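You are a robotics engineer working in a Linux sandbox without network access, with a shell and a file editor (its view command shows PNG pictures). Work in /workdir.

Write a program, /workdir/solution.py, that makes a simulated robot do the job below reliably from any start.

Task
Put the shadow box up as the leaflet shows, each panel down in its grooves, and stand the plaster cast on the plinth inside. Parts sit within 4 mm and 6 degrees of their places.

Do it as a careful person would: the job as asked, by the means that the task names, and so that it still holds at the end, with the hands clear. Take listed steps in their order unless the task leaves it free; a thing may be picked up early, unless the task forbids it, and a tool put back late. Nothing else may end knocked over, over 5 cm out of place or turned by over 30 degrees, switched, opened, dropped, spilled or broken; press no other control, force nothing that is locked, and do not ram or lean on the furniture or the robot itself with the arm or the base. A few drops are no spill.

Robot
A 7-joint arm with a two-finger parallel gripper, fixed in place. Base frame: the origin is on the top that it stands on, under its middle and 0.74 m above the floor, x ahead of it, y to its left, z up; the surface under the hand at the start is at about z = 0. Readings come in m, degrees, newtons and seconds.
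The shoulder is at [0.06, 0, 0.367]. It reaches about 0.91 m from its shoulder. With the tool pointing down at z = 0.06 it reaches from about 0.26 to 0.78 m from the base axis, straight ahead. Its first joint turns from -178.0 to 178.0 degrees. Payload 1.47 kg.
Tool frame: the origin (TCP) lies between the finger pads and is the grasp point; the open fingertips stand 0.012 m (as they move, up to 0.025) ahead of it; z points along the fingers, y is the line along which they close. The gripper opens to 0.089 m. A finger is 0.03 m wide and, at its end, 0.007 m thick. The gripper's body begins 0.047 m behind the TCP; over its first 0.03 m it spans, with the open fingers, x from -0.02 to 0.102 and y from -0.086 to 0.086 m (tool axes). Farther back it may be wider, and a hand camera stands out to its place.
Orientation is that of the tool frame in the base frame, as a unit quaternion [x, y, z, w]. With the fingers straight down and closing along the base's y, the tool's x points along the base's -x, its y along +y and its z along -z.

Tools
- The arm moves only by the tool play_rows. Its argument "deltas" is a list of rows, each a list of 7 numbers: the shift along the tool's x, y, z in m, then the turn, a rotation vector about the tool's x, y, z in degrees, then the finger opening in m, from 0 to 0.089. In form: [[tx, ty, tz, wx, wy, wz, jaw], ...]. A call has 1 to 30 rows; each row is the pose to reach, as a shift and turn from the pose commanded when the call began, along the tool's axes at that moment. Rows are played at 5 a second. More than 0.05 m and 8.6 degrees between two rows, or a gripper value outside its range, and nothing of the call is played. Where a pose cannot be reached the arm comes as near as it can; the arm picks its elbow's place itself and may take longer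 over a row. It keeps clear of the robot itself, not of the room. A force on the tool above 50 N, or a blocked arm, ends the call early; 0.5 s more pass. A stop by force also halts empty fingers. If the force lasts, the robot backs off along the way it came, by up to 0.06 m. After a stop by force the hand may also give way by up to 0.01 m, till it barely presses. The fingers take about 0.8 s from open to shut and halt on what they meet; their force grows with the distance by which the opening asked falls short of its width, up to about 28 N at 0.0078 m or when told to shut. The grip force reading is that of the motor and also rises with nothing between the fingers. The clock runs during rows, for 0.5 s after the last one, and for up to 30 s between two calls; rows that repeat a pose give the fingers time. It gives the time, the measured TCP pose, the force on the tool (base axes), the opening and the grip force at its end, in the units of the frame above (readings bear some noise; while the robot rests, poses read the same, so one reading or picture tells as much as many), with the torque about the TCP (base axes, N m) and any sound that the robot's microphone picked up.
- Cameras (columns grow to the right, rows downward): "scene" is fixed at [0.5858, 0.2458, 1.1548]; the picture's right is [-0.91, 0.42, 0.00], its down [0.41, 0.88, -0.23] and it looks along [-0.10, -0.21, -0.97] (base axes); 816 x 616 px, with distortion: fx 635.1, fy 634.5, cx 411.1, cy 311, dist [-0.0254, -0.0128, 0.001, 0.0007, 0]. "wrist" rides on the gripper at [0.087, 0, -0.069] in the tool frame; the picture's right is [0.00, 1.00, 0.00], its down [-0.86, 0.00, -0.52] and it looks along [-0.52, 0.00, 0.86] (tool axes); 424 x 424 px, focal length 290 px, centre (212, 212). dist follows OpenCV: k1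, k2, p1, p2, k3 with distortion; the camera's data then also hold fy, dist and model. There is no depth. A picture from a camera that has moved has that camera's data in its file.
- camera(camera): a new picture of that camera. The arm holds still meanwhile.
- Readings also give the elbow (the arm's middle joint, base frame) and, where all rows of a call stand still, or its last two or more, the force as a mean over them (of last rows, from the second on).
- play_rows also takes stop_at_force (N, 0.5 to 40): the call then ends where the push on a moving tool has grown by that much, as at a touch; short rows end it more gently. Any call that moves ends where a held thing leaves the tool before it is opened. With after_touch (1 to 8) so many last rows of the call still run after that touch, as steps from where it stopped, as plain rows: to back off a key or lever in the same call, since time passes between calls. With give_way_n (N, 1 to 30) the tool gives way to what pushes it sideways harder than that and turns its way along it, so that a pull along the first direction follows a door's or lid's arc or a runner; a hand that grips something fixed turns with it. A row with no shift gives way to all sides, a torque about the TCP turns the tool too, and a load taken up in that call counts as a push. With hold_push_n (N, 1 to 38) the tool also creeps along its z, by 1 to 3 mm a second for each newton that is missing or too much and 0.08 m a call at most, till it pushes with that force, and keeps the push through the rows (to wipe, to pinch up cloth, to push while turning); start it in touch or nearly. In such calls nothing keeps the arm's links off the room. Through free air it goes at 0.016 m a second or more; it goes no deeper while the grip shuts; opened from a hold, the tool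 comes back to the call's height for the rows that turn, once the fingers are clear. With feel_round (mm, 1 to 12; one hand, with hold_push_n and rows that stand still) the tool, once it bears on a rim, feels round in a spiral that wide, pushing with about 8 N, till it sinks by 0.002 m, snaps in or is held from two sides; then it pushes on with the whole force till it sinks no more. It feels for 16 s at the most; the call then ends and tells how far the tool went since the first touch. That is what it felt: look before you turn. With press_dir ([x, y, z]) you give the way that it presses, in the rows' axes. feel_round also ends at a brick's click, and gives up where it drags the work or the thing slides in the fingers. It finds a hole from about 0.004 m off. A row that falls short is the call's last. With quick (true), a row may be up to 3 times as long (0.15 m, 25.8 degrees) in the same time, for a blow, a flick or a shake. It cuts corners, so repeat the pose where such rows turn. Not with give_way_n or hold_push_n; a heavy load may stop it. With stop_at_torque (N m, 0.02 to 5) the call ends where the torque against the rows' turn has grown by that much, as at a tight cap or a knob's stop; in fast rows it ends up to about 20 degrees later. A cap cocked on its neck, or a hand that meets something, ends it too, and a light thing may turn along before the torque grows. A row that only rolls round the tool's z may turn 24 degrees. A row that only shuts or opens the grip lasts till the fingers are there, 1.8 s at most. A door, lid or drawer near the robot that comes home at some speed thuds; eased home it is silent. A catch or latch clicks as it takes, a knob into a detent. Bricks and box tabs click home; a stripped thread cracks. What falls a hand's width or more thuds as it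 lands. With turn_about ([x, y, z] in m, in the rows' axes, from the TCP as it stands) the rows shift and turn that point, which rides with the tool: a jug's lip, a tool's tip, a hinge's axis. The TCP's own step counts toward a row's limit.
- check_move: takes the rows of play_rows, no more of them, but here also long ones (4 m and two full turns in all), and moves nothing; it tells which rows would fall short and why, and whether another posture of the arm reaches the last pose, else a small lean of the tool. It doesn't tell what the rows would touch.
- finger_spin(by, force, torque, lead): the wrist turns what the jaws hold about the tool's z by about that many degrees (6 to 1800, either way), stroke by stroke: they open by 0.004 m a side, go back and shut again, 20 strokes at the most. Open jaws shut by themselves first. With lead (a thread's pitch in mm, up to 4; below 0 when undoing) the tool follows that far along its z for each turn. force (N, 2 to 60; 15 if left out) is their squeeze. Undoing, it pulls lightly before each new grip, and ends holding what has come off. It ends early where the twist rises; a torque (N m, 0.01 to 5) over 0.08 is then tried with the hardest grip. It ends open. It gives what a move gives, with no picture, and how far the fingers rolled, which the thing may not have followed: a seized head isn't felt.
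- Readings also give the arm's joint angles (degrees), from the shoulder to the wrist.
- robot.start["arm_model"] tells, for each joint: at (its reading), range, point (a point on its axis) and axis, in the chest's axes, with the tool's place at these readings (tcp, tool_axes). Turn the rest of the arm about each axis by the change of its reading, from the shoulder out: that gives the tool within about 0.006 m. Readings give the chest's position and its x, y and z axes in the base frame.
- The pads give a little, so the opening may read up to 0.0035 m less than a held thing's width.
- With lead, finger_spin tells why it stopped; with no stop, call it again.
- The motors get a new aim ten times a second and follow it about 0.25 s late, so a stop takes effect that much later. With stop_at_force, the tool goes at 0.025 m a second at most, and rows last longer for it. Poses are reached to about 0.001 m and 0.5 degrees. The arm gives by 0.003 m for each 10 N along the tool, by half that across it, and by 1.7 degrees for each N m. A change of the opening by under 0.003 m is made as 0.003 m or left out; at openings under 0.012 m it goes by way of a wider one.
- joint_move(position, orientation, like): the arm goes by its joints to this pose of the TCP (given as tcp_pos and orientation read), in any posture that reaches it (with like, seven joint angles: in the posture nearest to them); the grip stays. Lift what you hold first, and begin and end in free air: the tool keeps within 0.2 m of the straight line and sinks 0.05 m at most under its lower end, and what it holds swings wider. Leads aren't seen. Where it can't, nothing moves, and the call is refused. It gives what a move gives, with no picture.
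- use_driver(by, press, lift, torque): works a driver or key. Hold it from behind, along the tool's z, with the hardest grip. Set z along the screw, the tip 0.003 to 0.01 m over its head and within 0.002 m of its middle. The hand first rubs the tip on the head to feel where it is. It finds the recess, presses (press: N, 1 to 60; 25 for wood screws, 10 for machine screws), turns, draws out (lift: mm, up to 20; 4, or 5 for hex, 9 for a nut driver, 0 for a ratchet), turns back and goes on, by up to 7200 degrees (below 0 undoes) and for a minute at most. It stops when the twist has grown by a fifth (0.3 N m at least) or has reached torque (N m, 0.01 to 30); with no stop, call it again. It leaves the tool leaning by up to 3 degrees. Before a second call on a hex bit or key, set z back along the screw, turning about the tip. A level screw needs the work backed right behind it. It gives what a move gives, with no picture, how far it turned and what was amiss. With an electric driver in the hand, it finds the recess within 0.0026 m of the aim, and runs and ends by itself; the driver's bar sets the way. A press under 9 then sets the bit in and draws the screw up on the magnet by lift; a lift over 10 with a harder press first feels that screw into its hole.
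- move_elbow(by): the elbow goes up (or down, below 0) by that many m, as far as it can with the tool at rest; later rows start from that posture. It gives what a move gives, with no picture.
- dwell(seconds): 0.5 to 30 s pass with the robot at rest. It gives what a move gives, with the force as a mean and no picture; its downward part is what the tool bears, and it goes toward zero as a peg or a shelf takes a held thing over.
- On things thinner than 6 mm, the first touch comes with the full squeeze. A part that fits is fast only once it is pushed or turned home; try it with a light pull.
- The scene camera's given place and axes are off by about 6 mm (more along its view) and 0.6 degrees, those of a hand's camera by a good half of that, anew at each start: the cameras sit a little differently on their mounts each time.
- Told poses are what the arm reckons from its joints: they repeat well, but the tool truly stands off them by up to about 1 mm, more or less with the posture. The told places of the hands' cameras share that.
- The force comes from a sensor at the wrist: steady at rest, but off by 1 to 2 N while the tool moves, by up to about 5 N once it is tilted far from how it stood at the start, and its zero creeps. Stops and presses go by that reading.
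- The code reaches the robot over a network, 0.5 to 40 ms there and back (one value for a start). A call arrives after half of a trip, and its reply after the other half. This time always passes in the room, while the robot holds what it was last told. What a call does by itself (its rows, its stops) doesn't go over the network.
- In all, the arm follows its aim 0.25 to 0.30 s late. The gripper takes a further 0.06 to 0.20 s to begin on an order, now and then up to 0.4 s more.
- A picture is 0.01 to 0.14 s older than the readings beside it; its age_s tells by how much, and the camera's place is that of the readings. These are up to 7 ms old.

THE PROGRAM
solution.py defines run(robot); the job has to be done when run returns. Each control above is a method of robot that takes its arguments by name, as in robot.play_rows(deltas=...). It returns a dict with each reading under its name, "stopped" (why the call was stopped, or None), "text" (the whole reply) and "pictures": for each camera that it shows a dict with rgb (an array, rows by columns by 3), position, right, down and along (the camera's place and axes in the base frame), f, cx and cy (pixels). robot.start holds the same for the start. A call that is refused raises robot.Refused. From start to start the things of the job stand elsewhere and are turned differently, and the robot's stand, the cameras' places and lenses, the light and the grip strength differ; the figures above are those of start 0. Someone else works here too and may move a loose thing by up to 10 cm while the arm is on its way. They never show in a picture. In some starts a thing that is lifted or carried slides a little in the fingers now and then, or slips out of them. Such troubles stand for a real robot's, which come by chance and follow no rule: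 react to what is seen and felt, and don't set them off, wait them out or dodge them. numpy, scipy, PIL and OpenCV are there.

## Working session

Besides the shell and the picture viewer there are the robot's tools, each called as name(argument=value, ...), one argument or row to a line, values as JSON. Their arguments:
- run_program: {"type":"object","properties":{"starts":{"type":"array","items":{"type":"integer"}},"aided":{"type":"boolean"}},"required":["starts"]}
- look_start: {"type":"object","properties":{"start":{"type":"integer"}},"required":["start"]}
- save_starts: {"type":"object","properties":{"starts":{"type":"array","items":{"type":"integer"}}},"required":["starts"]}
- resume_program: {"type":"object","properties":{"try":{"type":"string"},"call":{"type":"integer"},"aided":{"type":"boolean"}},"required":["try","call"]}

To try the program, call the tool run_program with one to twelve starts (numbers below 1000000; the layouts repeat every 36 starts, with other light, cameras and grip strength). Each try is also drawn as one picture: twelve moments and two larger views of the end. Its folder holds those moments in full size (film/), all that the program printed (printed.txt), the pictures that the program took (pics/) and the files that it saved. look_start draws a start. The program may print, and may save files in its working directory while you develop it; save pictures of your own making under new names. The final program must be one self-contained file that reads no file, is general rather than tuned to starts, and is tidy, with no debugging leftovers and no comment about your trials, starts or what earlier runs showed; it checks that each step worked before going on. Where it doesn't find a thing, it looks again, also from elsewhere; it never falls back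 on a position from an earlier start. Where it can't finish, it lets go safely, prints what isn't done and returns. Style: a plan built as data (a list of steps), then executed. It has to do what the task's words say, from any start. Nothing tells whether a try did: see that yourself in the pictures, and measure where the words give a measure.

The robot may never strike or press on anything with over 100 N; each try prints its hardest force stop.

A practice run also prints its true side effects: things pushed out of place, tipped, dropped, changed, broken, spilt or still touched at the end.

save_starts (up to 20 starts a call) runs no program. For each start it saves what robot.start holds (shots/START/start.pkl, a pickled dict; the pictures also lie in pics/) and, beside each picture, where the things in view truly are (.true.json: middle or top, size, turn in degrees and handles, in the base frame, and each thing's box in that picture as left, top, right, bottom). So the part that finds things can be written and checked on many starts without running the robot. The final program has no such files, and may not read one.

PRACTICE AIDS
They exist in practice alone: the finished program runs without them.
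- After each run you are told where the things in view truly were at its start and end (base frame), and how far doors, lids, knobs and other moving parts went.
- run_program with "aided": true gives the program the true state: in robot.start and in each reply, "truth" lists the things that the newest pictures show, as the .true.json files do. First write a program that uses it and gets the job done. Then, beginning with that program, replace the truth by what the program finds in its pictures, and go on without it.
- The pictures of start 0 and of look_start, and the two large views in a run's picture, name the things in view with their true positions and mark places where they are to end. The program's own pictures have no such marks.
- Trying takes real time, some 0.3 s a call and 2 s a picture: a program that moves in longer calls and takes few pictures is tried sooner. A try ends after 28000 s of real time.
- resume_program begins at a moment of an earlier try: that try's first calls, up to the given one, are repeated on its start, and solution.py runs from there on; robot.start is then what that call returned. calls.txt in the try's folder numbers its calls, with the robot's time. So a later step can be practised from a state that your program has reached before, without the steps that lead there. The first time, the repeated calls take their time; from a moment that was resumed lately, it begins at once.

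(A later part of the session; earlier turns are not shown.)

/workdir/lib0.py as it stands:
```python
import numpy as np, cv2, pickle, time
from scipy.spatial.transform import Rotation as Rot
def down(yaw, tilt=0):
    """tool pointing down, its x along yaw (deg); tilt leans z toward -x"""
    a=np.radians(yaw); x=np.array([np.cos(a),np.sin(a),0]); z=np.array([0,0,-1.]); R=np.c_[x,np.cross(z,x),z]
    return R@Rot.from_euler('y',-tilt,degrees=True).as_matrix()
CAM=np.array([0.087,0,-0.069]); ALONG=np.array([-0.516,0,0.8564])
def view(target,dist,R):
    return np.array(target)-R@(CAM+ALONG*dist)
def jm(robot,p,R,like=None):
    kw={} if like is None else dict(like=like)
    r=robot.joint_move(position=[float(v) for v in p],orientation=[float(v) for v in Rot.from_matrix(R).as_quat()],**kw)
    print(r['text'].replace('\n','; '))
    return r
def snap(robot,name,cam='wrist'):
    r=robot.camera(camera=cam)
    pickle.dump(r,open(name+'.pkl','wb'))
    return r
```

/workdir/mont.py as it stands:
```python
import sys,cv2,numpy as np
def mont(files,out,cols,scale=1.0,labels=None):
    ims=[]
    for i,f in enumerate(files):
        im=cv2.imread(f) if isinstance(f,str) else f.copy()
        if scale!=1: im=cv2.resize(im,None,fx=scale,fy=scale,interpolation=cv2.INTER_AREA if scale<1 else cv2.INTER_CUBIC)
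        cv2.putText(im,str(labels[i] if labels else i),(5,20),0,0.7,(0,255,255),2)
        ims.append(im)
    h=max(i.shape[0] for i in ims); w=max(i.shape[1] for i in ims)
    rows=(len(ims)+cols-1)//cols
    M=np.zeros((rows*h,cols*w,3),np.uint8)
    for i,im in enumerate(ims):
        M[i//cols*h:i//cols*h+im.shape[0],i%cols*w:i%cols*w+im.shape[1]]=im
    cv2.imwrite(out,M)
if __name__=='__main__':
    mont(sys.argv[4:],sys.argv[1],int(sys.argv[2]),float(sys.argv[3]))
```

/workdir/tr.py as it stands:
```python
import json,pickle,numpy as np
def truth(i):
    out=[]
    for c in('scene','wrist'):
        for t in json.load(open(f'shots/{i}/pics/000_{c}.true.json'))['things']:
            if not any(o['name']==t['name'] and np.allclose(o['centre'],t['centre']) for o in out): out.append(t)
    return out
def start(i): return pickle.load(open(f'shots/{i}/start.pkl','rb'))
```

View /workdir/tmp/m1.png

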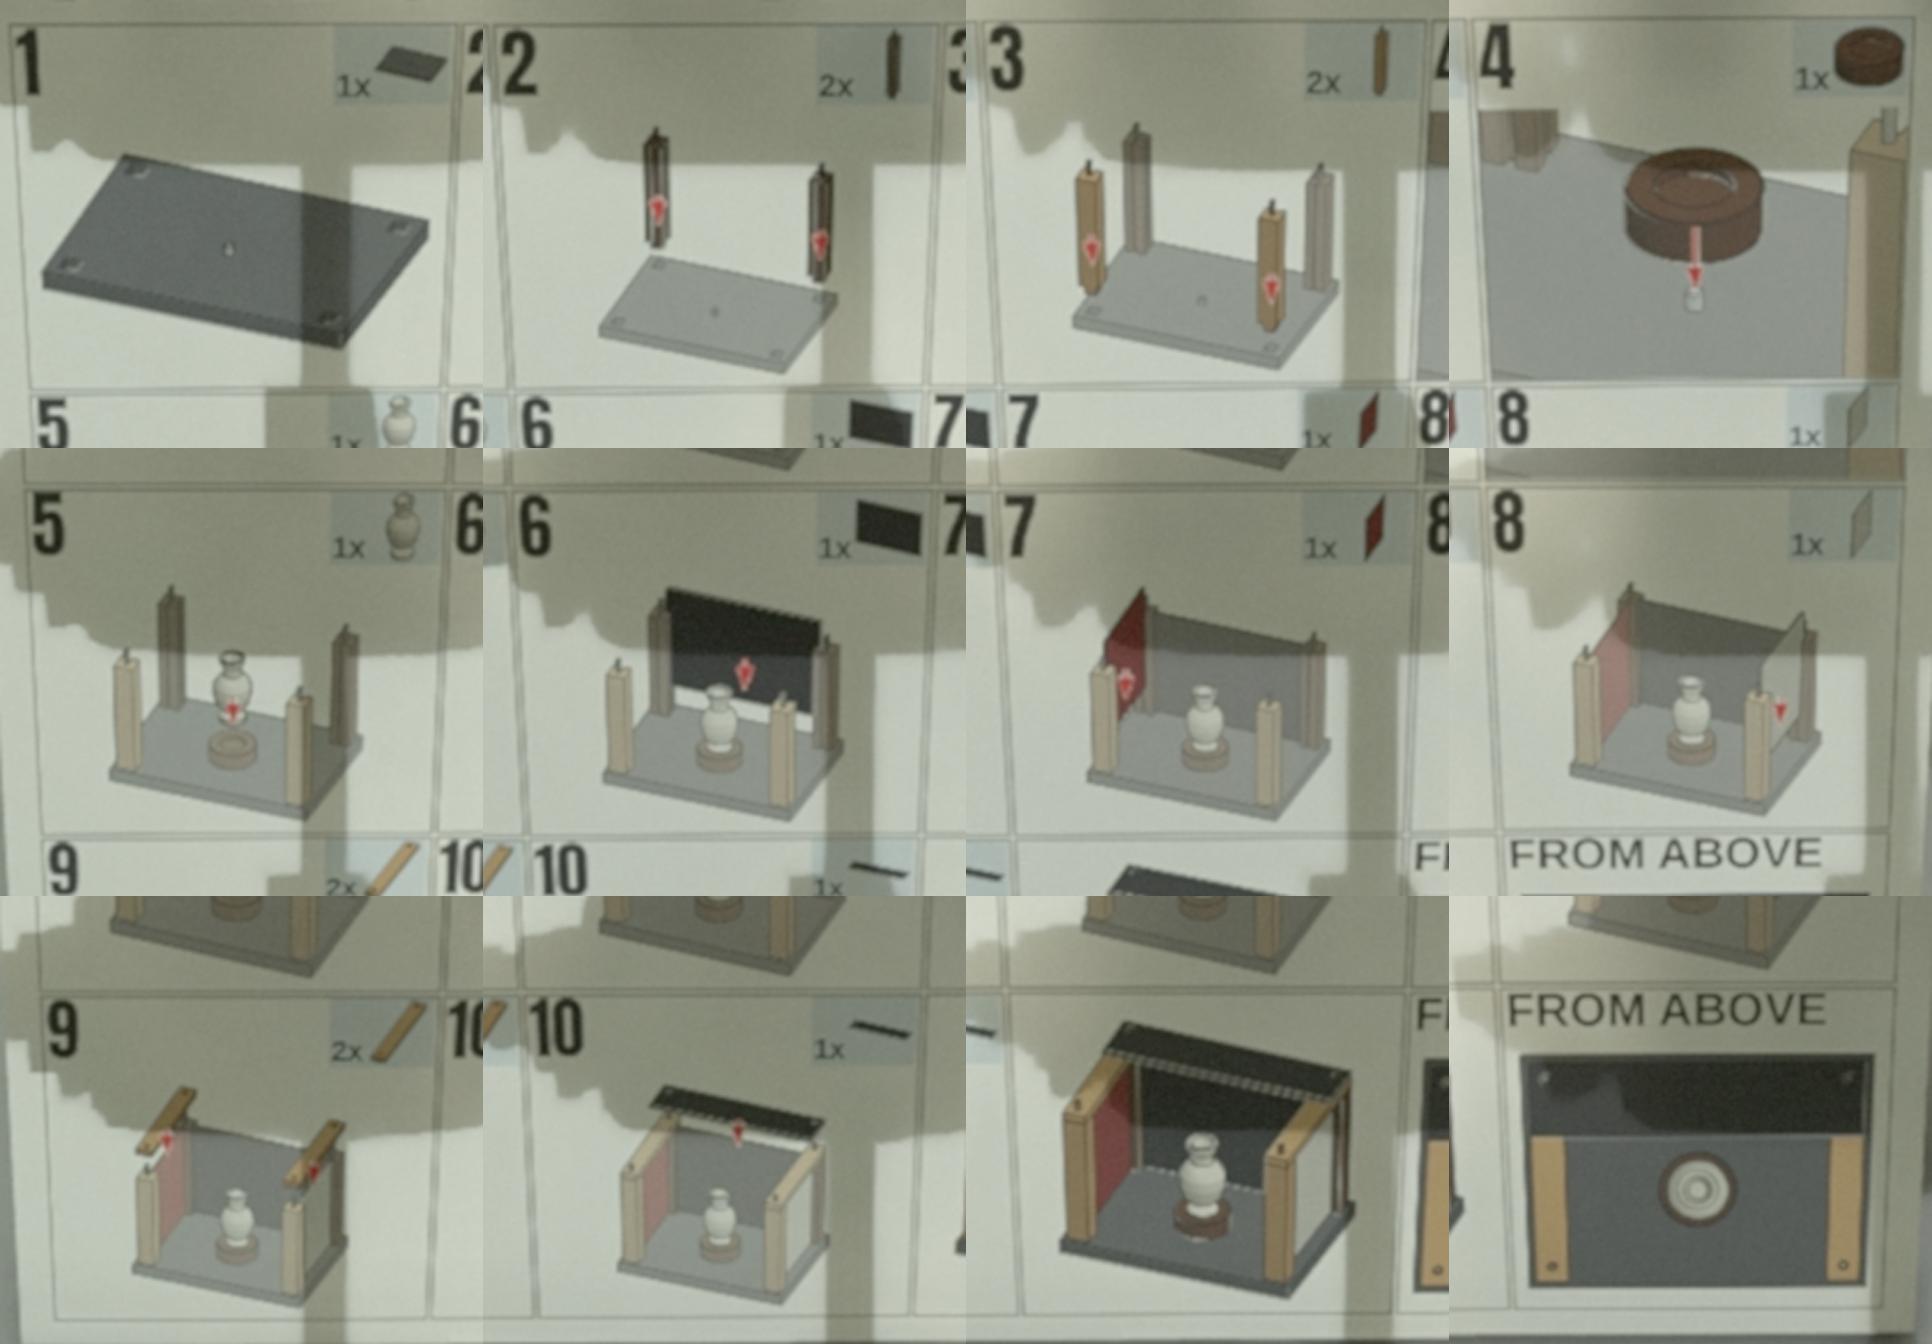

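```bash
cd /workdir && cat > exp1.py <<'E'
def run(robot):
    def go(name,t,d,R):
        try:
            jm(robot,view(t,d,R),R); snap(robot,name)
        except robot.Refused as e: print('refused',name,e)
    jm(robot,[0.42,-0.1,0.4],down(44))
    # posts from above (camera vertical), and obliquely
    go('p0',[0.73,-0.196,0.18],0.2,down(-44,-31))
    go('p1',[0.707,-0.219,0.18],0.14,down(-44,-31))
    go('p2',[0.752,-0.173,0.18],0.14,down(-44,-31))
    jm(robot,[0.55,-0.1,0.4],down(44))
    go('p3',[0.73,-0.196,0.10],0.25,down(136,25))
    go('p4',[0.73,-0.196,0.16],0.16,down(136,15))
    go('p5',[0.73,-0.196,0.02],0.2,down(136,15))
    go('r0',[0.64,-0.11,0.01],0.28,down(100,-25))
    go('r1',[0.575,-0.076,0.01],0.18,down(136,25))
    jm(robot,[0.45,0.0,0.3],down(44))
    go('f0',[0.412,0.066,0.015],0.3,down(-31,-31))
    go('f1',[0.412,0.066,0.015],0.16,down(-31,10))
    go('f2',[0.535,0.122,0.015],0.15,down(-31,-20))
    jm(robot,[0.35,0.3,0.3],down(44))
    go('c0',[0.35,0.37,0.02],0.15,down(44,0))
    jm(robot,[0.35,0.4,0.3],down(44))
    go('c1',[0.222,0.497,0.05],0.2,down(-44,35))
    jm(robot,[0.35,0.4,0.3],down(44))
    go('b0',[0.166,0.287,0.08],0.28,down(43,15))
    go('b1',[0.166,0.287,0.15],0.22,down(43,-31))
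    jm(robot,[0.35,0.2,0.3],down(-44))
    go('b2',[0.227,0.221,0.05],0.22,down(-20,25))
E
cat lib0.py exp1.py > solution.py
cat > cam.py <<'E'
import numpy as np,cv2
def project(p,P):
    P=np.asarray(P,float); d=P-np.asarray(p['position'])
    z=d@np.asarray(p['along']); x=d@np.asarray(p['right'])/z; y=d@np.asarray(p['down'])/z
    k=p.get('dist')
    if k is not None:
        r2=x*x+y*y; g=1+k[0]*r2+k[1]*r2*r2+k[4]*r2**3
        x,y=x*g+2*k[2]*x*y+k[3]*(r2+2*x*x), y*g+k[2]*(r2+2*y*y)+2*k[3]*x*y
    return np.stack([p['f']*x+p['cx'],p.get('fy',p['f'])*y+p['cy']],-1)
def ortho(p,o,ex,ey,nx,ny):
    X,Y=np.meshgrid(np.arange(nx)-nx/2,np.arange(ny)-ny/2)
    P=np.asarray(o)+X[...,None]*np.asarray(ex)+Y[...,None]*np.asarray(ey)
    uv=project(p,P).astype(np.float32)
    return cv2.remap(p['rgb'],uv[...,0],uv[...,1],cv2.INTER_CUBIC)
E
python3 -c "
from mont import mont
from tr import *
from cam import *
ims=[];lab=[]
for i in range(36):
    s=start(i);T=truth(i)
    p=s['pictures']['scene']
    # find the leaflet as the largest pale patch
    L=[t for t in T if t['name']=='leaflet']
    im=p['rgb'][...,::-1]
    F=[t for t in T if t['name']=='roof shade'][0]
    if L: c=np.array(L[0]['centre']); a=np.radians(L[0]['yaw'])
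    else:
        a=np.radians(F['yaw']-90); c=np.array([0.31,-0.33,0.133]) if abs(F['yaw'])<160 else np.array([0.0,-0.41,0.133])
    side=np.array([np.cos(a),np.sin(a),0]); n=np.array([side[1],-side[0],0]); up=-n*0.58+np.array([0,0,0.81])
    o=ortho(p,c,side*0.0016,-up*0.0016,320,240)[...,::-1]
    ims.append(np.ascontiguousarray(o));lab.append(i)
mont(ims,'tmp/m2.png',6,1,lab)
"
```

```text
(no output)
```

run_program(
  starts=[0],
  aided=true,
)

```text
start 0: the program ran to its end; ended at 46 s after 39 calls; force stops 0; side effects: none; picture: runs/005_start0/film.png
truly, at the start (base frame, m): stage floor middle [0.412, 0.066, 0.014], turned 59.0 degrees; corner post middle [0.797, -0.126, 0.099], turned 136.0 degrees; corner post middle [0.707, -0.219, 0.099], turned 136.0 degrees; end post middle [0.752, -0.173, 0.099], turned 136.0 degrees; end post middle [0.661, -0.265, 0.099], turned 136.0 degrees; back panel middle [0.104, 0.353, 0.083], turned -137.0 degrees; side panel middle [0.166, 0.287, 0.083], turned -137.0 degrees; side panel middle [0.227, 0.221, 0.083], turned -137.0 degrees; tie rail middle [0.7, -0.138, 0.011], turned 46.0 degrees; tie rail middle [0.643, -0.115, 0.011], turned -134.0 degrees; roof shade middle [0.575, -0.076, 0.017], turned -134.0 degrees; turning plinth middle [0.35, 0.37, 0.017], turned 143.0 degrees; plaster cast middle [0.222, 0.497, 0.052], turned 5.0 degrees; leaflet middle [0.289, -0.328, 0.133], turned 134.0 degrees; parts board middle [0.639, -0.139, 0.011], turned 136.0 degrees
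truly, at the end (base frame, m): stage floor middle [0.412, 0.066, 0.014], turned 59.0 degrees; corner post middle [0.797, -0.126, 0.099], turned 136.0 degrees; corner post middle [0.698, -0.228, 0.1], turned 136.0 degrees; end post middle [0.752, -0.173, 0.099], turned 136.0 degrees; end post middle [0.661, -0.265, 0.099], turned 136.0 degrees; back panel middle [0.104, 0.353, 0.083], turned -137.0 degrees; side panel middle [0.166, 0.287, 0.083], turned -137.0 degrees; side panel middle [0.227, 0.221, 0.083], turned -137.0 degrees; tie rail middle [0.7, -0.138, 0.011], turned 46.0 degrees; tie rail middle [0.643, -0.115, 0.011], turned -134.0 degrees; roof shade middle [0.575, -0.076, 0.017], turned -134.0 degrees; turning plinth middle [0.35, 0.37, 0.017], turned 143.0 degrees; plaster cast middle [0.222, 0.497, 0.052], turned 5.0 degrees; parts board middle [0.193, 0.316, 0.014], turned 133.0 degrees
5.9, 0.0, 114.5, 0.2, 59.3, 9.8]; elbow: [0.109, 0.067, 0.6531]; chest position: [-0.0001, 0.0001, 0.3669]; chest axes: [[1.0, 0.0, 0.0], [0.0, 1.0, 0.0], [0.0, 0.0, 1.0]]
time_s: 37.4; tcp_pos: [0.2741, 0.4477, 0.1237]; orientation: [0.884, -0.358, -0.28, -0.111]; force: [0.7, 0.5, 0.6]; wrist_torque: [-0.08, 0.06, 0.09]; opening: 0.0889; gripper_force: 0.1; joint angles: [32.3, 27.4, 22.5, 124.6, 46.6, 35.2, 56.3]; elbow: [0.1999, 0.1119, 0.6049]; chest position: [-0.0001, 0.0001, 0.3669]; chest axes: [[1.0, 0.0, 0.0], [0.0, 1.0, 0.0], [0.0, 0.0, 1.0]]
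time_s: 39.1; tcp_pos: [0.3503, 0.4004, 0.2998]; orientation: [0.927, 0.376, 0.0, -0.001]; force: [0.3, -0.3, 0.0]; wrist_torque: [0.05, 0.05, 0.0]; opening: 0.0889; gripper_force: 0.1; joint angles: [54.8, 6.1, -0.8, 114.3, 0.2, 59.5, 9.8]; elbow: [0.109, 0.068, 0.653]; chest position: [-0.0001, 0.0001, 0.3669]; chest axes: [[1.0, 0.0, 0.0], [0.0, 1.0, 0.0], [0.0, 0.0, 1.0]]
time_s: 40.3; tcp_pos: [0.2387, 0.3549, 0.2296]; orientation: [0.923, 0.364, -0.12, 0.047]; force: [0.6, 0.0, 0.0]; wrist_torque: [0.0, 0.08, -0.03]; opening: 0.0889; gripper_force: 0.0; joint angles: [57.3, 4.5, 3.6, 126.8, 4.8, 62.9, 15.3]; elbow: [0.0982, 0.0652, 0.6549]; chest position: [-0.0001, 0.0001, 0.3669]; chest axes: [[1.0, 0.0, 0.0], [0.0, 1.0, 0.0], [0.0, 0.0, 1.0]]
time_s: 42.6; tcp_pos: [0.1372, 0.261, 0.2655]; orientation: [0.897, 0.353, 0.249, -0.095]; force: [-0.2, 0.1, 0.3]; wrist_torque: [-0.01, 0.0, 0.04]; opening: 0.0889; gripper_force: 0.1; joint angles: [123.6, -71.8, -35.9, 175.3, -67.0, 71.7, 87.0]; elbow: [0.232, -0.2038, 0.4989]; chest position: [-0.0001, 0.0001, 0.3669]; chest axes: [[1.0, 0.0, 0.0], [0.0, 1.0, 0.0], [0.0, 0.0, 1.0]]
time_s: 44.0; tcp_pos: [0.3514, 0.1996, 0.2996]; orientation: [0.926, -0.378, 0.0, -0.001]; force: [0.3, 0.2, 0.1]; wrist_torque: [-0.02, 0.03, -0.01]; opening: 0.0889; gripper_force: 0.0; joint angles: [95.1, -36.9, -53.6, 140.6, -31.7, 66.8, 105.7]; elbow: [0.1151, -0.1469, 0.62]; chest position: [-0.0001, 0.0001, 0.3669]; chest axes: [[1.0, -0.0001, 0.0], [0.0001, 1.0, 0.0], [0.0, 0.0, 1.0]]
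time_s: 46.3; tcp_pos: [0.2972, 0.1959, 0.1466]; orientation: [0.961, -0.169, -0.214, -0.038]; force: [0.4, 0.1, 0.6]; wrist_torque: [-0.01, 0.02, 0.01]; opening: 0.0889; gripper_force: 0.0; joint angles: [32.1, 2.7, -3.4, 147.5, 24.9, 49.8, 29.1]; elbow: [0.1181, 0.0329, 0.657]; chest position: [-0.0001, 0.0001, 0.3669]; chest axes: [[1.0, 0.0, 0.0], [0.0, 1.0, 0.0], [0.0, 0.0, 1.0]]
```

View /workdir/tmp/m2.png

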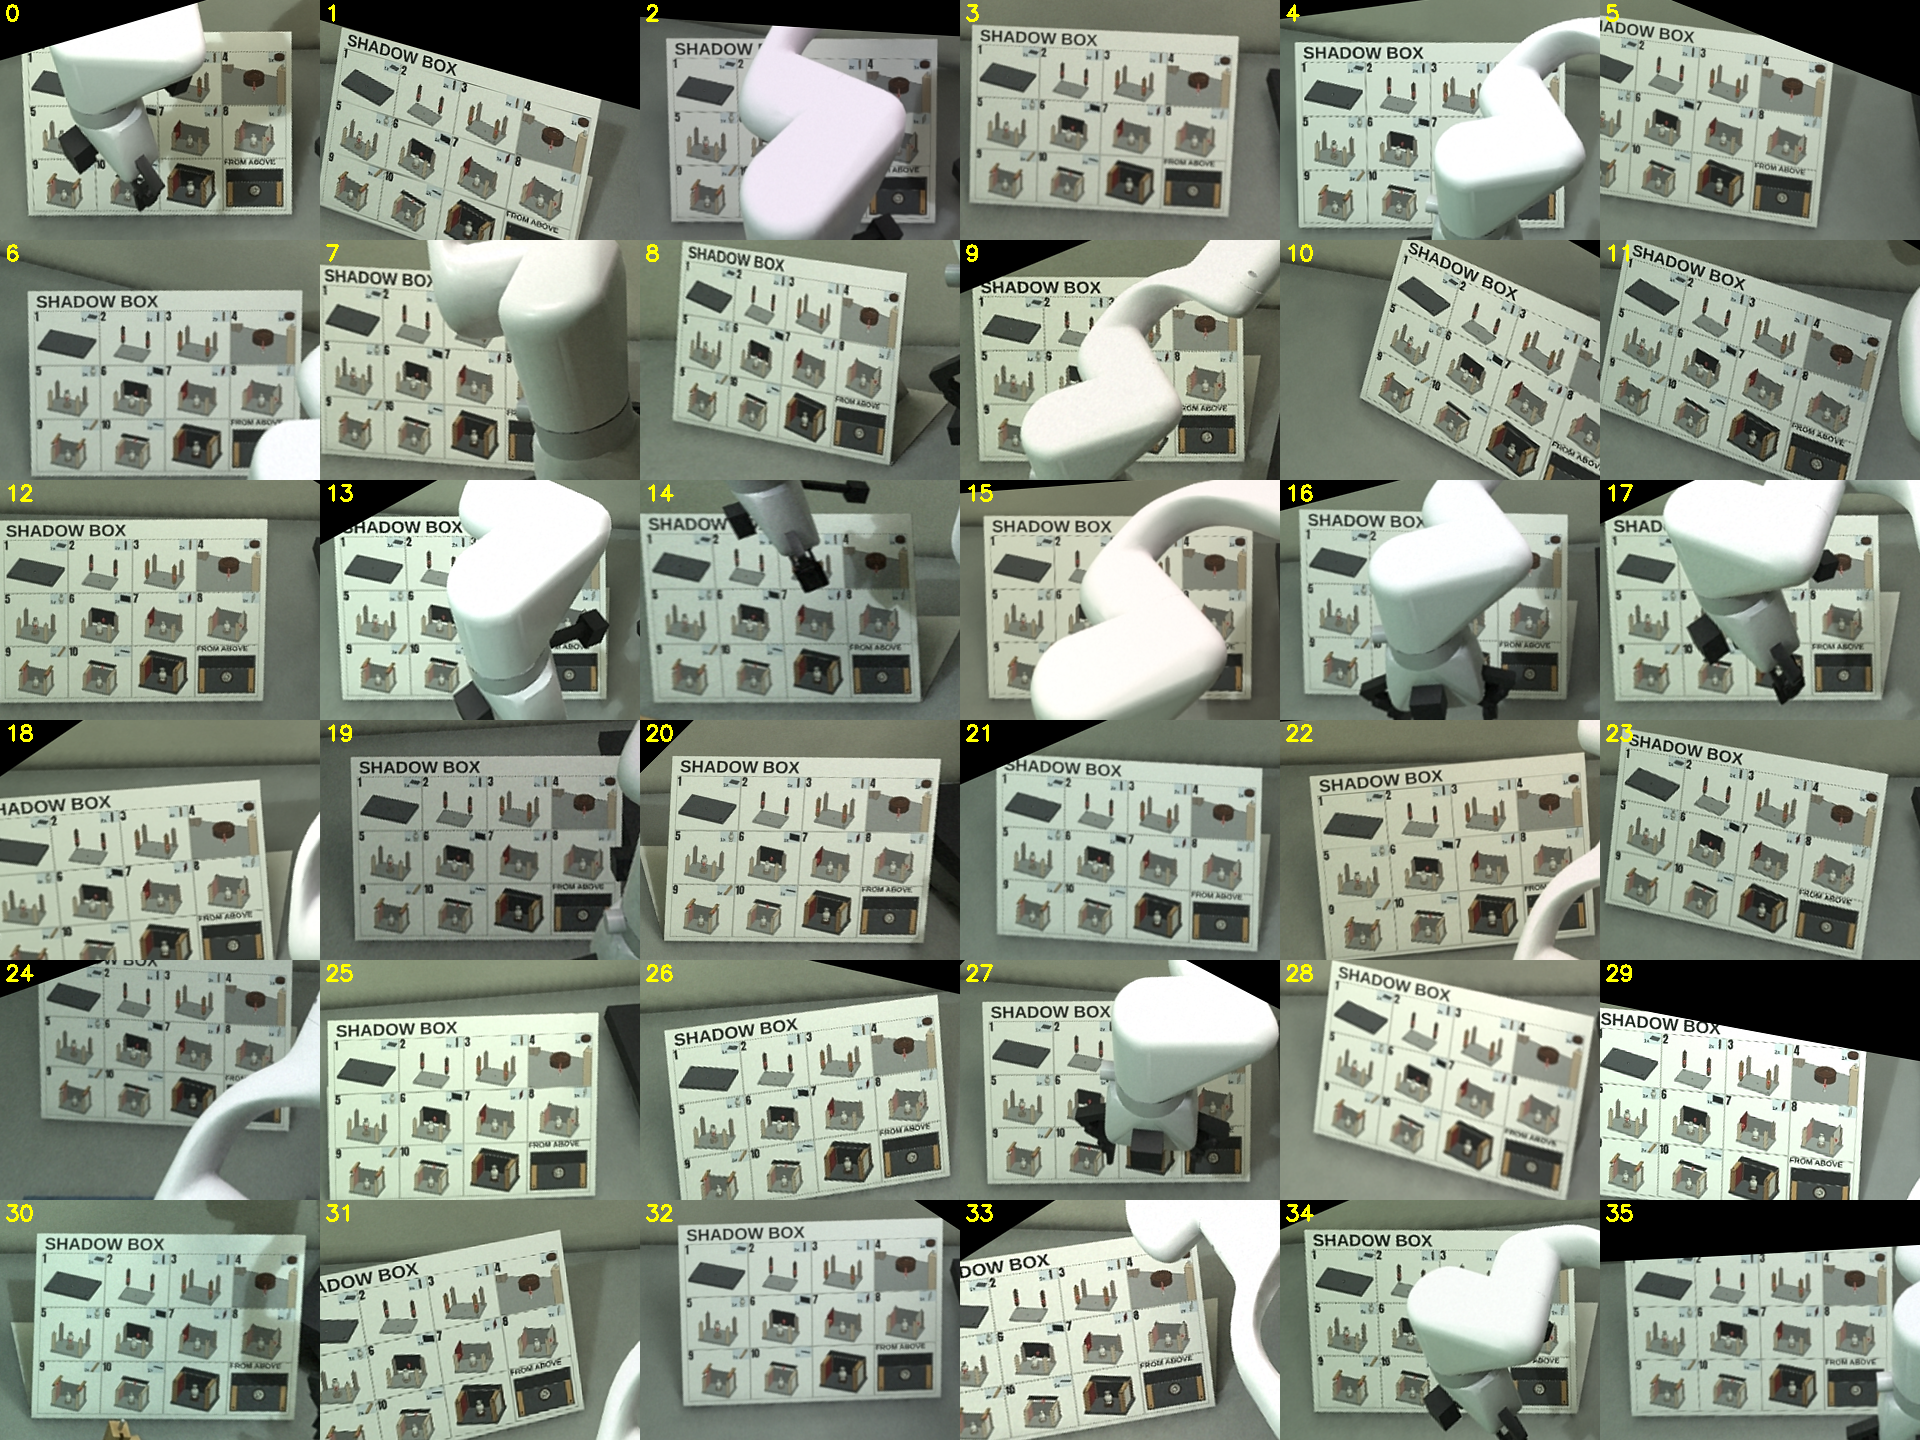

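```bash
cd /workdir && grep -c . runs/005_start0/printed.txt; grep refused runs/005_start0/printed.txt; cut -c1-120 runs/005_start0/printed.txt | head -9; python3 -c "
import cv2,pickle,numpy as np,os
from mont import mont
def L(n):
    im=pickle.load(open(f'runs/005_start0/{n}.pkl','rb'))['pictures']['wrist']['rgb'][...,::-1]
    return (255*(im/255.)**0.7).astype(np.uint8)
for out,ns in (('m1','p0 p1 p2 p3 p4 p5'),('m2','r0 r1 f0 f1 f2 c0 c1 b0 b1 b2')):
    ns=[n for n in ns.split() if os.path.exists(f'runs/005_start0/{n}.pkl')]
    mont([L(n) for n in ns],f'tmp/{out}.png',3 if out=='m1' else 4,1.5 if out=='m1' else 1.15,ns)
"
```

```text
23
time_s: 4.4; tcp_pos: [0.4201, -0.0997, 0.4]; orientation: [0.927, 0.375, 0.002, 0.001]; force: [0.0, 0.0, 0.4]; wrist_t
time_s: 6.5; tcp_pos: [0.7012, -0.1689, 0.2756]; orientation: [0.894, -0.36, 0.246, 0.101]; force: [-0.2, -0.7, -0.6]; w
time_s: 7.5; tcp_pos: [0.6794, -0.1919, 0.2159]; orientation: [0.892, -0.363, 0.248, 0.102]; force: [-0.1, -0.6, -0.4]; 
time_s: 8.5; tcp_pos: [0.7247, -0.1459, 0.2158]; orientation: [0.894, -0.361, 0.247, 0.101]; force: [0.1, -0.4, -0.1]; w
time_s: 11.2; tcp_pos: [0.5498, -0.0997, 0.4]; orientation: [0.927, 0.375, 0.002, 0.0]; force: [0.5, 0.0, 0.1]; wrist_to
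time_s: 13.0; tcp_pos: [0.6587, -0.127, 0.2137]; orientation: [0.368, 0.905, -0.082, 0.198]; force: [0.2, -0.1, -0.2]; w
time_s: 14.3; tcp_pos: [0.7203, -0.187, 0.2269]; orientation: [0.372, 0.919, -0.048, 0.122]; force: [-0.1, 0.0, -0.3]; w
time_s: 16.2; tcp_pos: [0.7012, -0.1664, 0.1167]; orientation: [0.372, 0.919, -0.05, 0.121]; force: [0.5, -0.4, -0.3]; w
time_s: 18.6; tcp_pos: [0.6439, -0.1297, 0.1889]; orientation: [0.629, 0.748, 0.138, -0.163]; force: [-0.2, 0.2, 0.3]; w
```

View /workdir/tmp/m1.png

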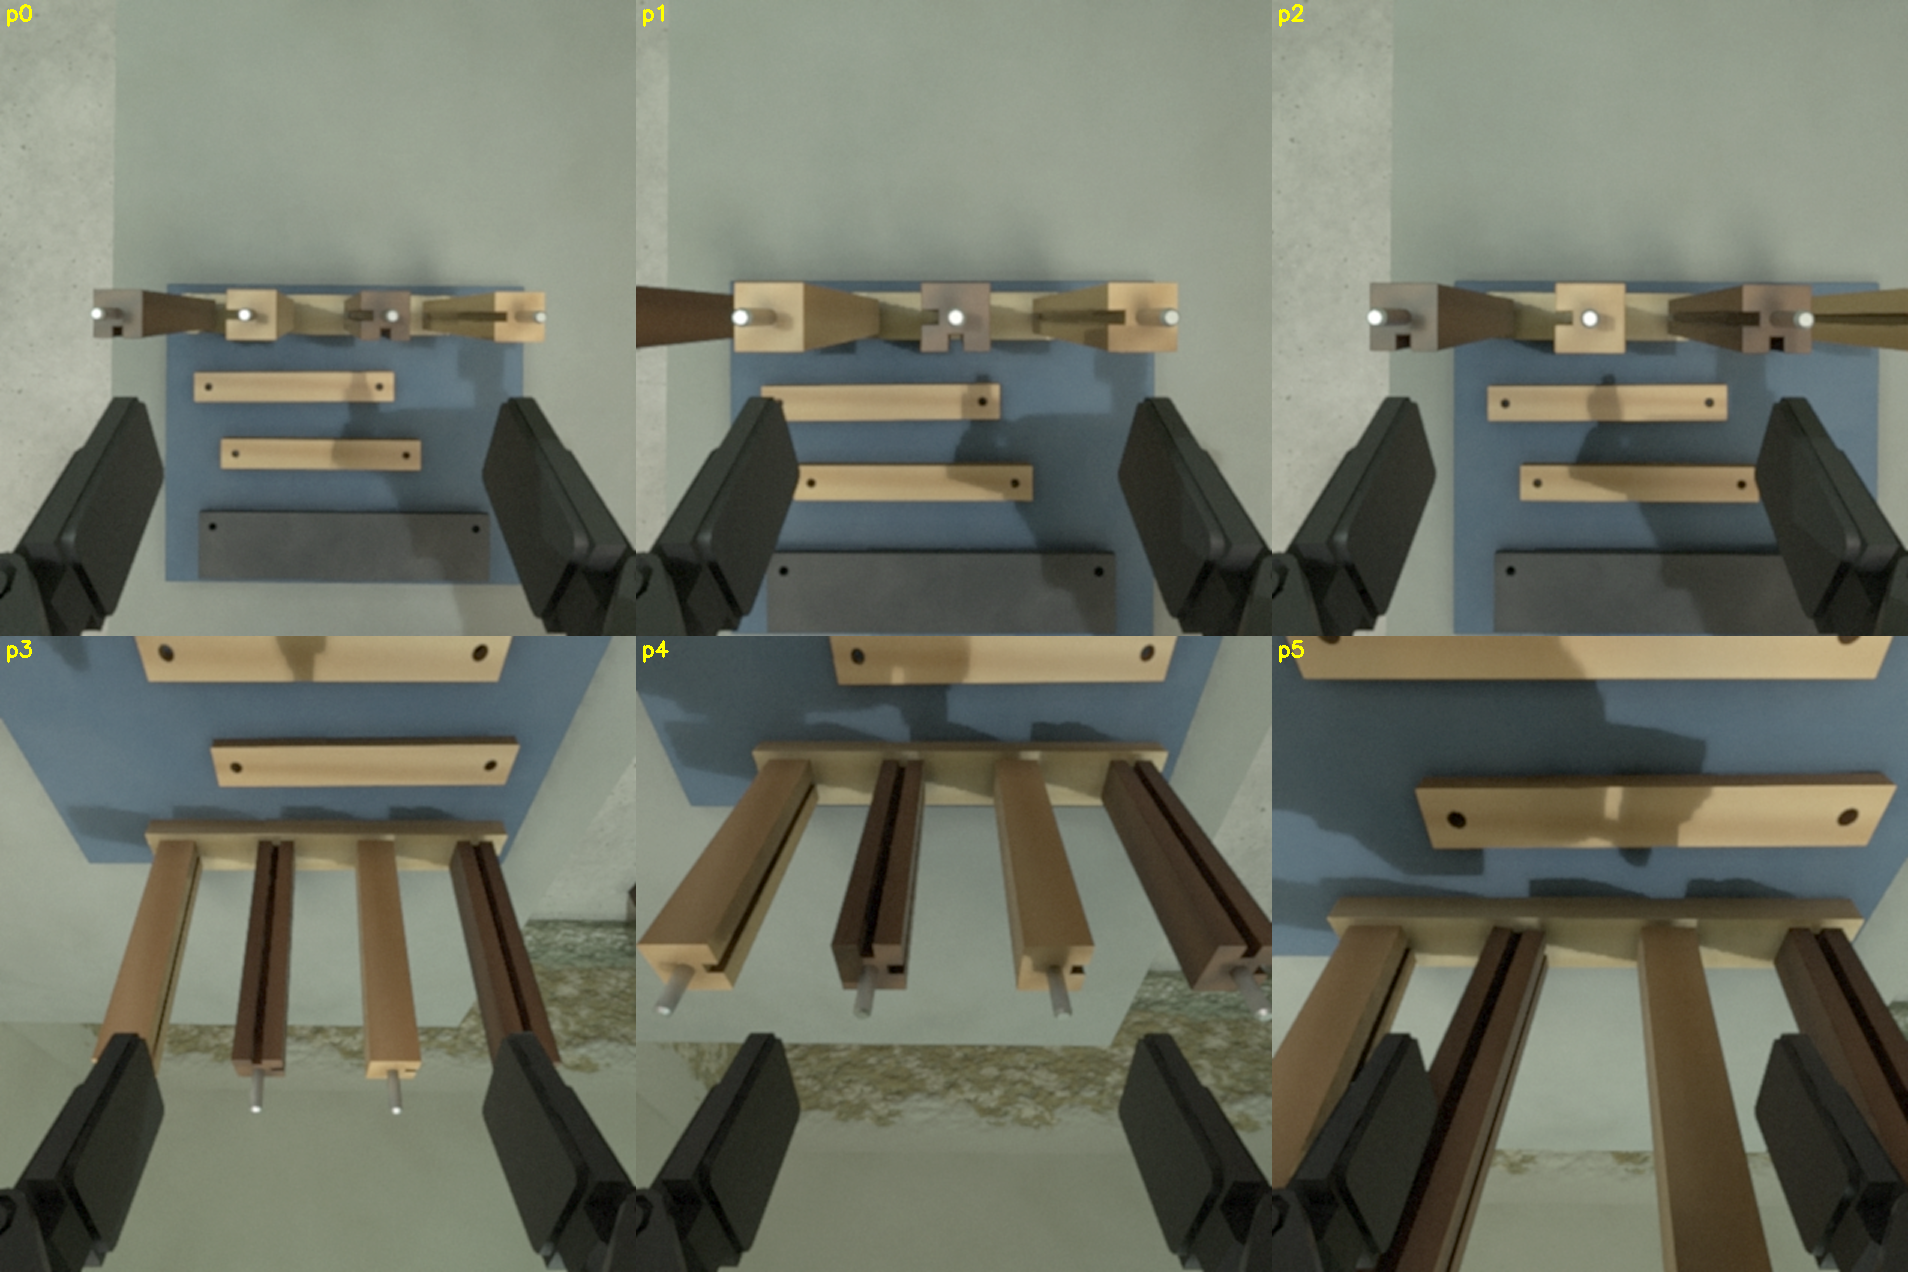

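View /workdir/tmp/m2.png

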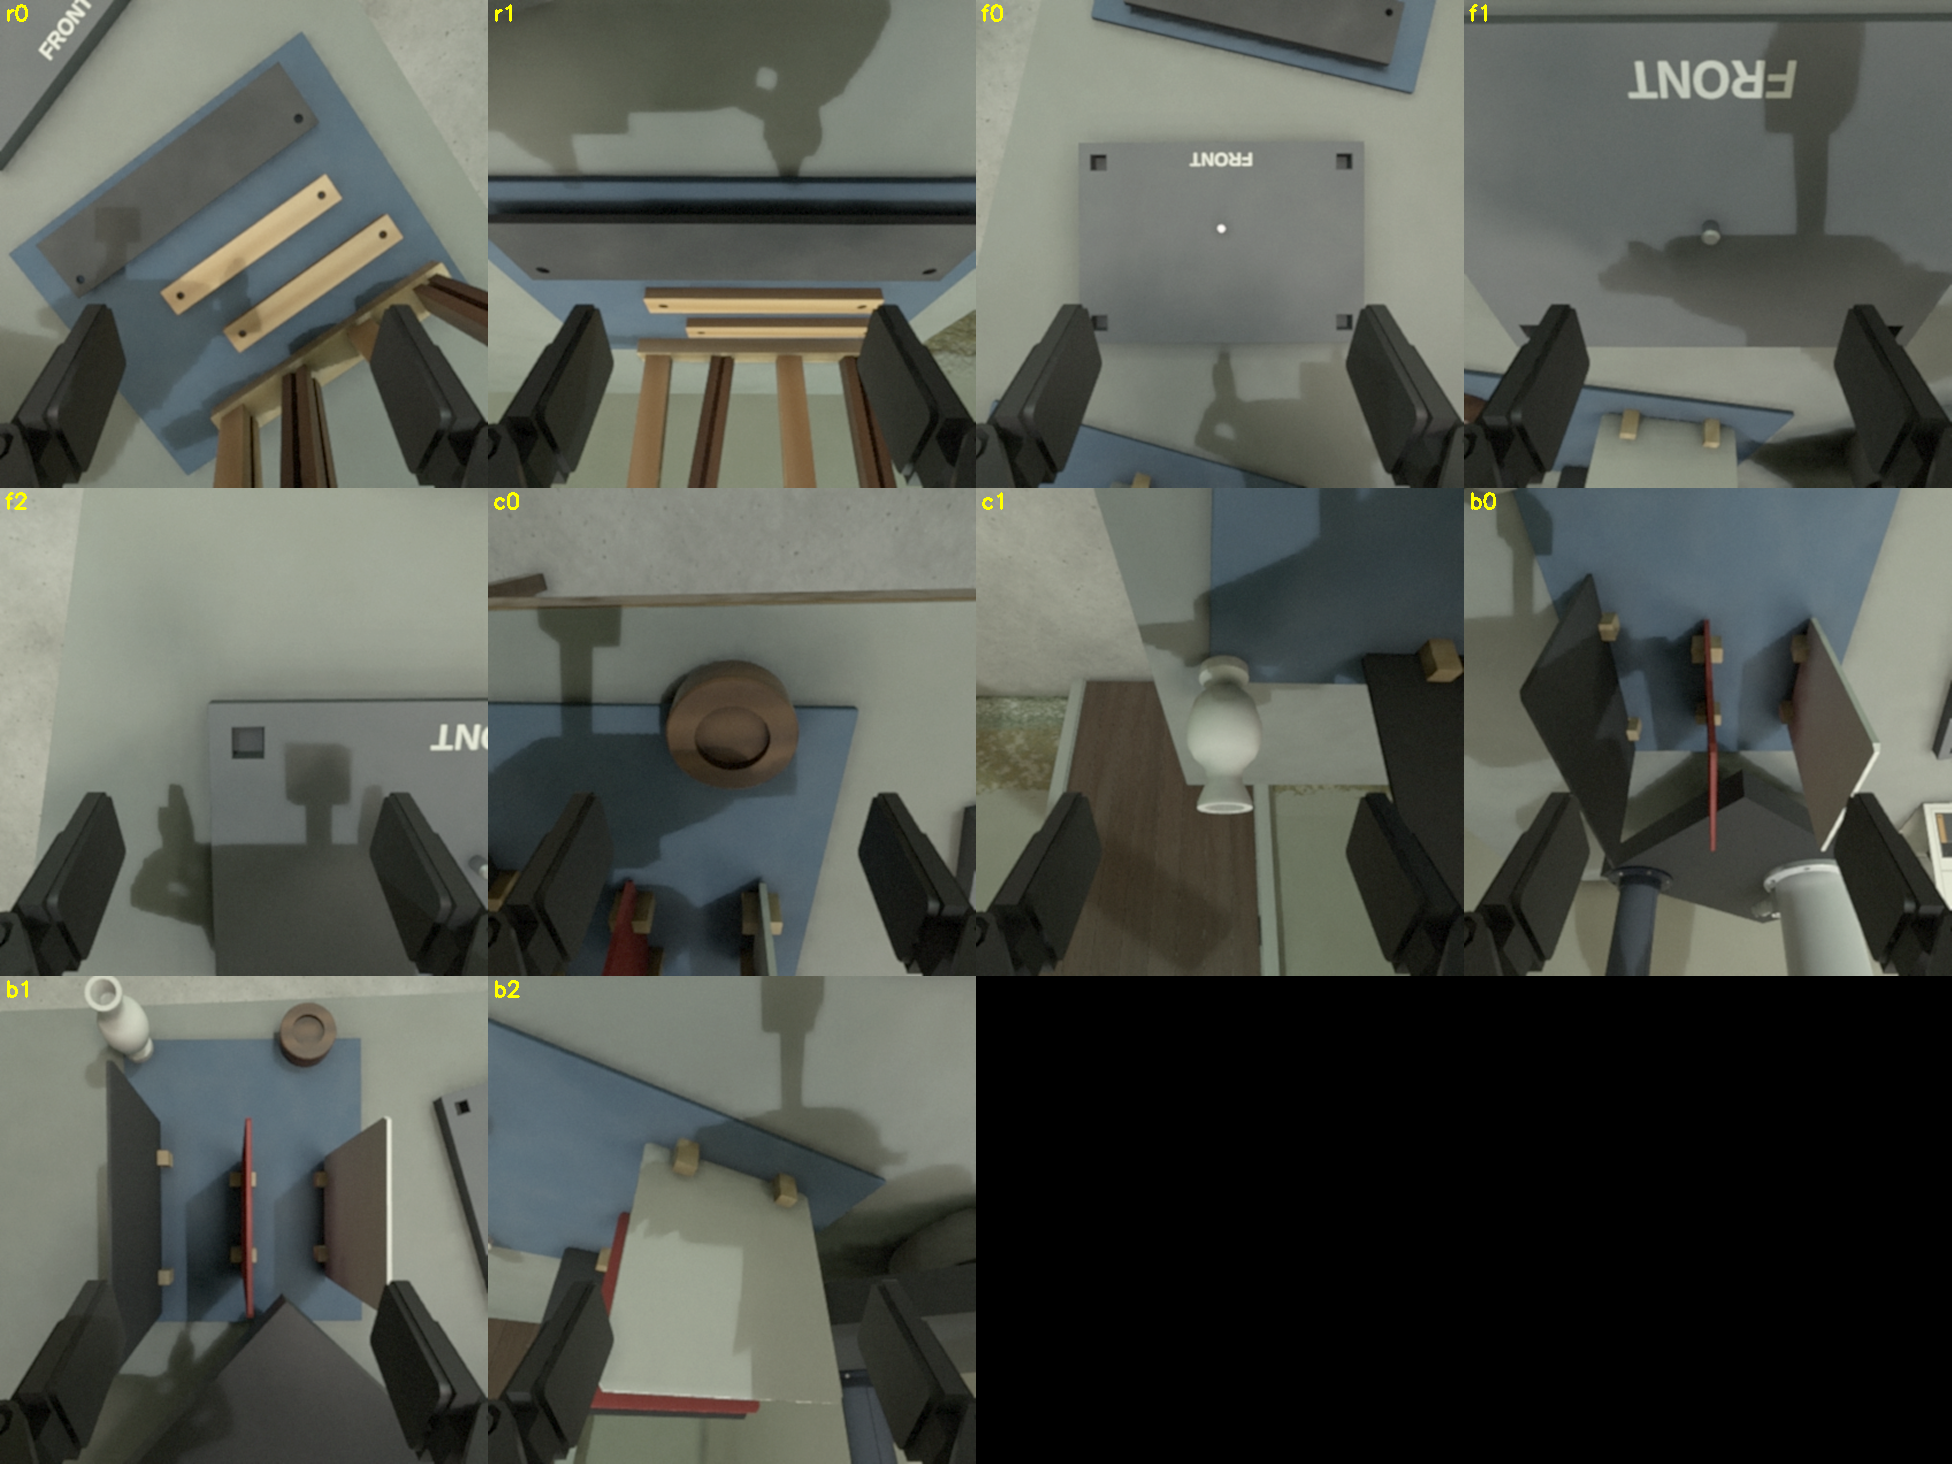

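```bash
cd /workdir && cat > exp1.py <<'E'
def run(robot):
    def jaw(o): 
        r=robot.play_rows(deltas=[[0,0,0,0,0,0,o]]*2); print(r['opening'],list(r.keys()),list(r.get('pictures',{}).keys())); return r
    jm(robot,[0.45,0.0,0.4],down(0),like=[0,0,0,110,0,70,0])
    z=np.array([0.8,0.6,0]); 
    # tool horizontal, x up  /  y up
    x=np.array([0,0,1.]); R1=np.c_[x,np.cross(z,x),z]
    y=np.array([0,0,1.]); R2=np.c_[np.cross(y,z),y,z]
    for n,R in(('a',R1),('b',R2)):
        r=jm(robot,[0.62,0.24,0.78],R)
        for o in (0.089,0.05,0.025,0.004):
            jaw(o); s=snap(robot,f'{n}{int(o*1000)}','scene'); 
            pickle.dump(robot.dwell(seconds=0.5),open(f'{n}{int(o*1000)}_r.pkl','wb'))
    jm(robot,[0.45,0.0,0.4],down(0),like=[0,0,0,110,0,70,0])
    jm(robot,[0.412,0.066,0.2],down(10),like=[10,0,0,110,0,70,0])
    for o in (0.089,0.07,0.056,0.046,0.035,0.024,0.012,0.004,0.089):
        r=jaw(o); snap(robot,f'o{int(o*1000)}'); pickle.dump(r,open(f'o{int(o*1000)}_r.pkl','wb'))
    k=0
    for yaw,t,h in ((150,0,0.2),(90,0,0.2),(10,0,0.2),(-60,0,0.2),(-130,0,0.2),(10,-31,0.2),(10,-31,0.12),(100,-25,0.15),(-80,-25,0.15)):
        r=jm(robot,[0.412,0.066,h],down(yaw,t),like=[10,0,0,110,0,70,10-yaw]); 
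        r=robot.dwell(seconds=0.5); pickle.dump(r,open(f'k{k}_r.pkl','wb')); print(r['text'][:100])
        snap(robot,f'k{k}'); k+=1
    print(robot.check_move(deltas=[[0.5,0,0,0,0,0,0.05]]))
E
cat lib0.py exp1.py > solution.py
```

```text
(no output)
```

run_program(
  starts=[0],
  aided=true,
)

```text
start 0: the program ran to its end; ended at 80 s after 75 calls; force stops 0; side effects: none; picture: runs/006_start0/film.png
truly, at the start (base frame, m): stage floor middle [0.412, 0.066, 0.014], turned 59.0 degrees; corner post middle [0.797, -0.126, 0.099], turned 136.0 degrees; corner post middle [0.707, -0.219, 0.099], turned 136.0 degrees; end post middle [0.752, -0.173, 0.099], turned 136.0 degrees; end post middle [0.661, -0.265, 0.099], turned 136.0 degrees; back panel middle [0.104, 0.353, 0.083], turned -137.0 degrees; side panel middle [0.166, 0.287, 0.083], turned -137.0 degrees; side panel middle [0.227, 0.221, 0.083], turned -137.0 degrees; tie rail middle [0.7, -0.138, 0.011], turned 46.0 degrees; tie rail middle [0.643, -0.115, 0.011], turned -134.0 degrees; roof shade middle [0.575, -0.076, 0.017], turned -134.0 degrees; turning plinth middle [0.35, 0.37, 0.017], turned 143.0 degrees; plaster cast middle [0.222, 0.497, 0.052], turned 5.0 degrees; leaflet middle [0.289, -0.328, 0.133], turned 134.0 degrees; parts board middle [0.639, -0.139, 0.011], turned 136.0 degrees
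truly, at the end (base frame, m): stage floor middle [0.412, 0.066, 0.014], turned 59.0 degrees; corner post middle [0.797, -0.126, 0.099], turned 136.0 degrees; corner post middle [0.707, -0.219, 0.099], turned 136.0 degrees; end post middle [0.752, -0.173, 0.099], turned 136.0 degrees; end post middle [0.661, -0.265, 0.099], turned 136.0 degrees; back panel middle [0.104, 0.353, 0.083], turned -137.0 degrees; side panel middle [0.166, 0.287, 0.083], turned -137.0 degrees; side panel middle [0.227, 0.221, 0.083], turned -137.0 degrees; tie rail middle [0.7, -0.138, 0.011], turned 46.0 degrees; tie rail middle [0.643, -0.115, 0.011], turned -134.0 degrees; roof shade middle [0.575, -0.076, 0.017], turned -134.0 degrees; turning plinth middle [0.35, 0.37, 0.017], turned 143.0 degrees; plaster cast middle [0.222, 0.497, 0.052], turned 5.0 degrees; parts board middle [0.639, -0.139, 0.011], turned 136.0 degrees; parts board middle [0.193, 0.316, 0.014], turned 133.0 degrees; leaflet middle [0.289, -0.328, 0.133], turned 134.0 degrees
[0.0, 0.0, 1.0]]
time_s: 80.5
tcp_pos: [0.4118, 0.0657, 0.1498]
orientation: [0.748, -0.627, 0.167, 0.139]
force: [0.
{'stopped': None, 'text': 'every row is in reach', 'every row is in reach': '', 'truth': [{'name': 'stage floor', 'centre': [0.412, 0.066, 0.014], 'size': [0.256, 0.18, 0.027], 'yaw': 59.0, 'tilt': 0, 'foot_top_z': [0.0, 0.027]}, {'name': 'corner post', 'centre': [0.797, -0.126, 0.099], 'size': [0.024, 0.024, 0.184], 'yaw': 136.0, 'tilt': 0, 'foot_top_z': [0.007, 0.191]}, {'name': 'corner post', 'centre': [0.707, -0.219, 0.099], 'size': [0.024, 0.024, 0.184], 'yaw': 136.0, 'tilt': 0, 'foot_top_z': [0.007, 0.191]}, {'name': 'end post', 'centre': [0.752, -0.173, 0.099], 'size': [0.024, 0.024, 0.184], 'yaw': 136.0, 'tilt': 0, 'foot_top_z':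 [0.007, 0.191]}, {'name': 'end post', 'centre': [0.661, -0.265, 0.099], 'size': [0.024, 0.024, 0.184], 'yaw': 136.0, 'tilt': 0, 'foot_top_z': [0.007, 0.191]}, {'name': 'back panel', 'centre': [0.104, 0.353, 0.083], 'size': [0.206, 0.004, 0.149], 'yaw': -137.0, 'tilt': 2, 'foot_top_z': [0.008, 0.157]}, {'name': 'side panel', 'centre': [0.166, 0.287, 0.083], 'size': [0.13, 0.004, 0.149], 'yaw': -137.0, 'tilt': 2, 'foot_top_z': [0.008, 0.157]}, {'name': 'side panel', 'centre': [0.227, 0.221, 0.083], 'size': [0.13, 0.004, 0.149], 'yaw': -137.0, 'tilt': 2, 'foot_top_z': [0.008, 0.157]}, {'name': 'tie rail', 'centre': [0.7, -0.138, 0.011], 'size': [0.168, 0.024, 0.01], 'yaw': 46.0, 'tilt': 0, 'foot_top_z': [0.006, 0.016]}, {'name': 'tie rail', 'centre': [0.643, -0.115, 0.011], 'size': [0.168, 0.024, 0.01], 'yaw': -134.0, 'tilt': 0, 'foot_top_z': [0.006, 0.016]}, {'name': 'roof shade', 'centre': [0.575, -0.076, 0.017], 'size': [0.244, 0.056, 0.006], 'yaw': -134.0, 'tilt': 0, 'foot_top_z': [0.014, 0.02]}, {'name': 'turning plinth', 'centre': [0.35, 0.37, 0.017], 'size': [0.058, 0.058, 0.022], 'yaw': 143.0, 'tilt': 0, 'foot_top_z': [0.006, 0.028]}, {'name': 'plaster cast', 'centre': [0.222, 0.497, 0.052], 'size': [0.046, 0.046, 0.091], 'yaw': 5.0, 'tilt': 0, 'foot_top_z': [0.006, 0.097]}, {'name': 'parts board', 'centre': [0.639, -0.139, 0.011], 'size': [0.26, 0.31, 0.021], 'yaw': 136.0, 'tilt': 0, 'foot_top_z': [0.0, 0.021]}, {'name': 'parts board', 'centre': [0.193, 0.316, 0.014], 'size': [0.26, 0.31, 0.028], 'yaw': 133.0, 'tilt': 0, 'foot_top_z': [0.0, 0.028]}, {'name': 'leaflet', 'centre': [0.289, -0.328, 0.133], 'size': [0.42, 0.193, 0.265], 'yaw': 134.0, 'tilt': 0, 'foot_top_z': [0.0, 0.265]}], 'pictures': {}}
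```

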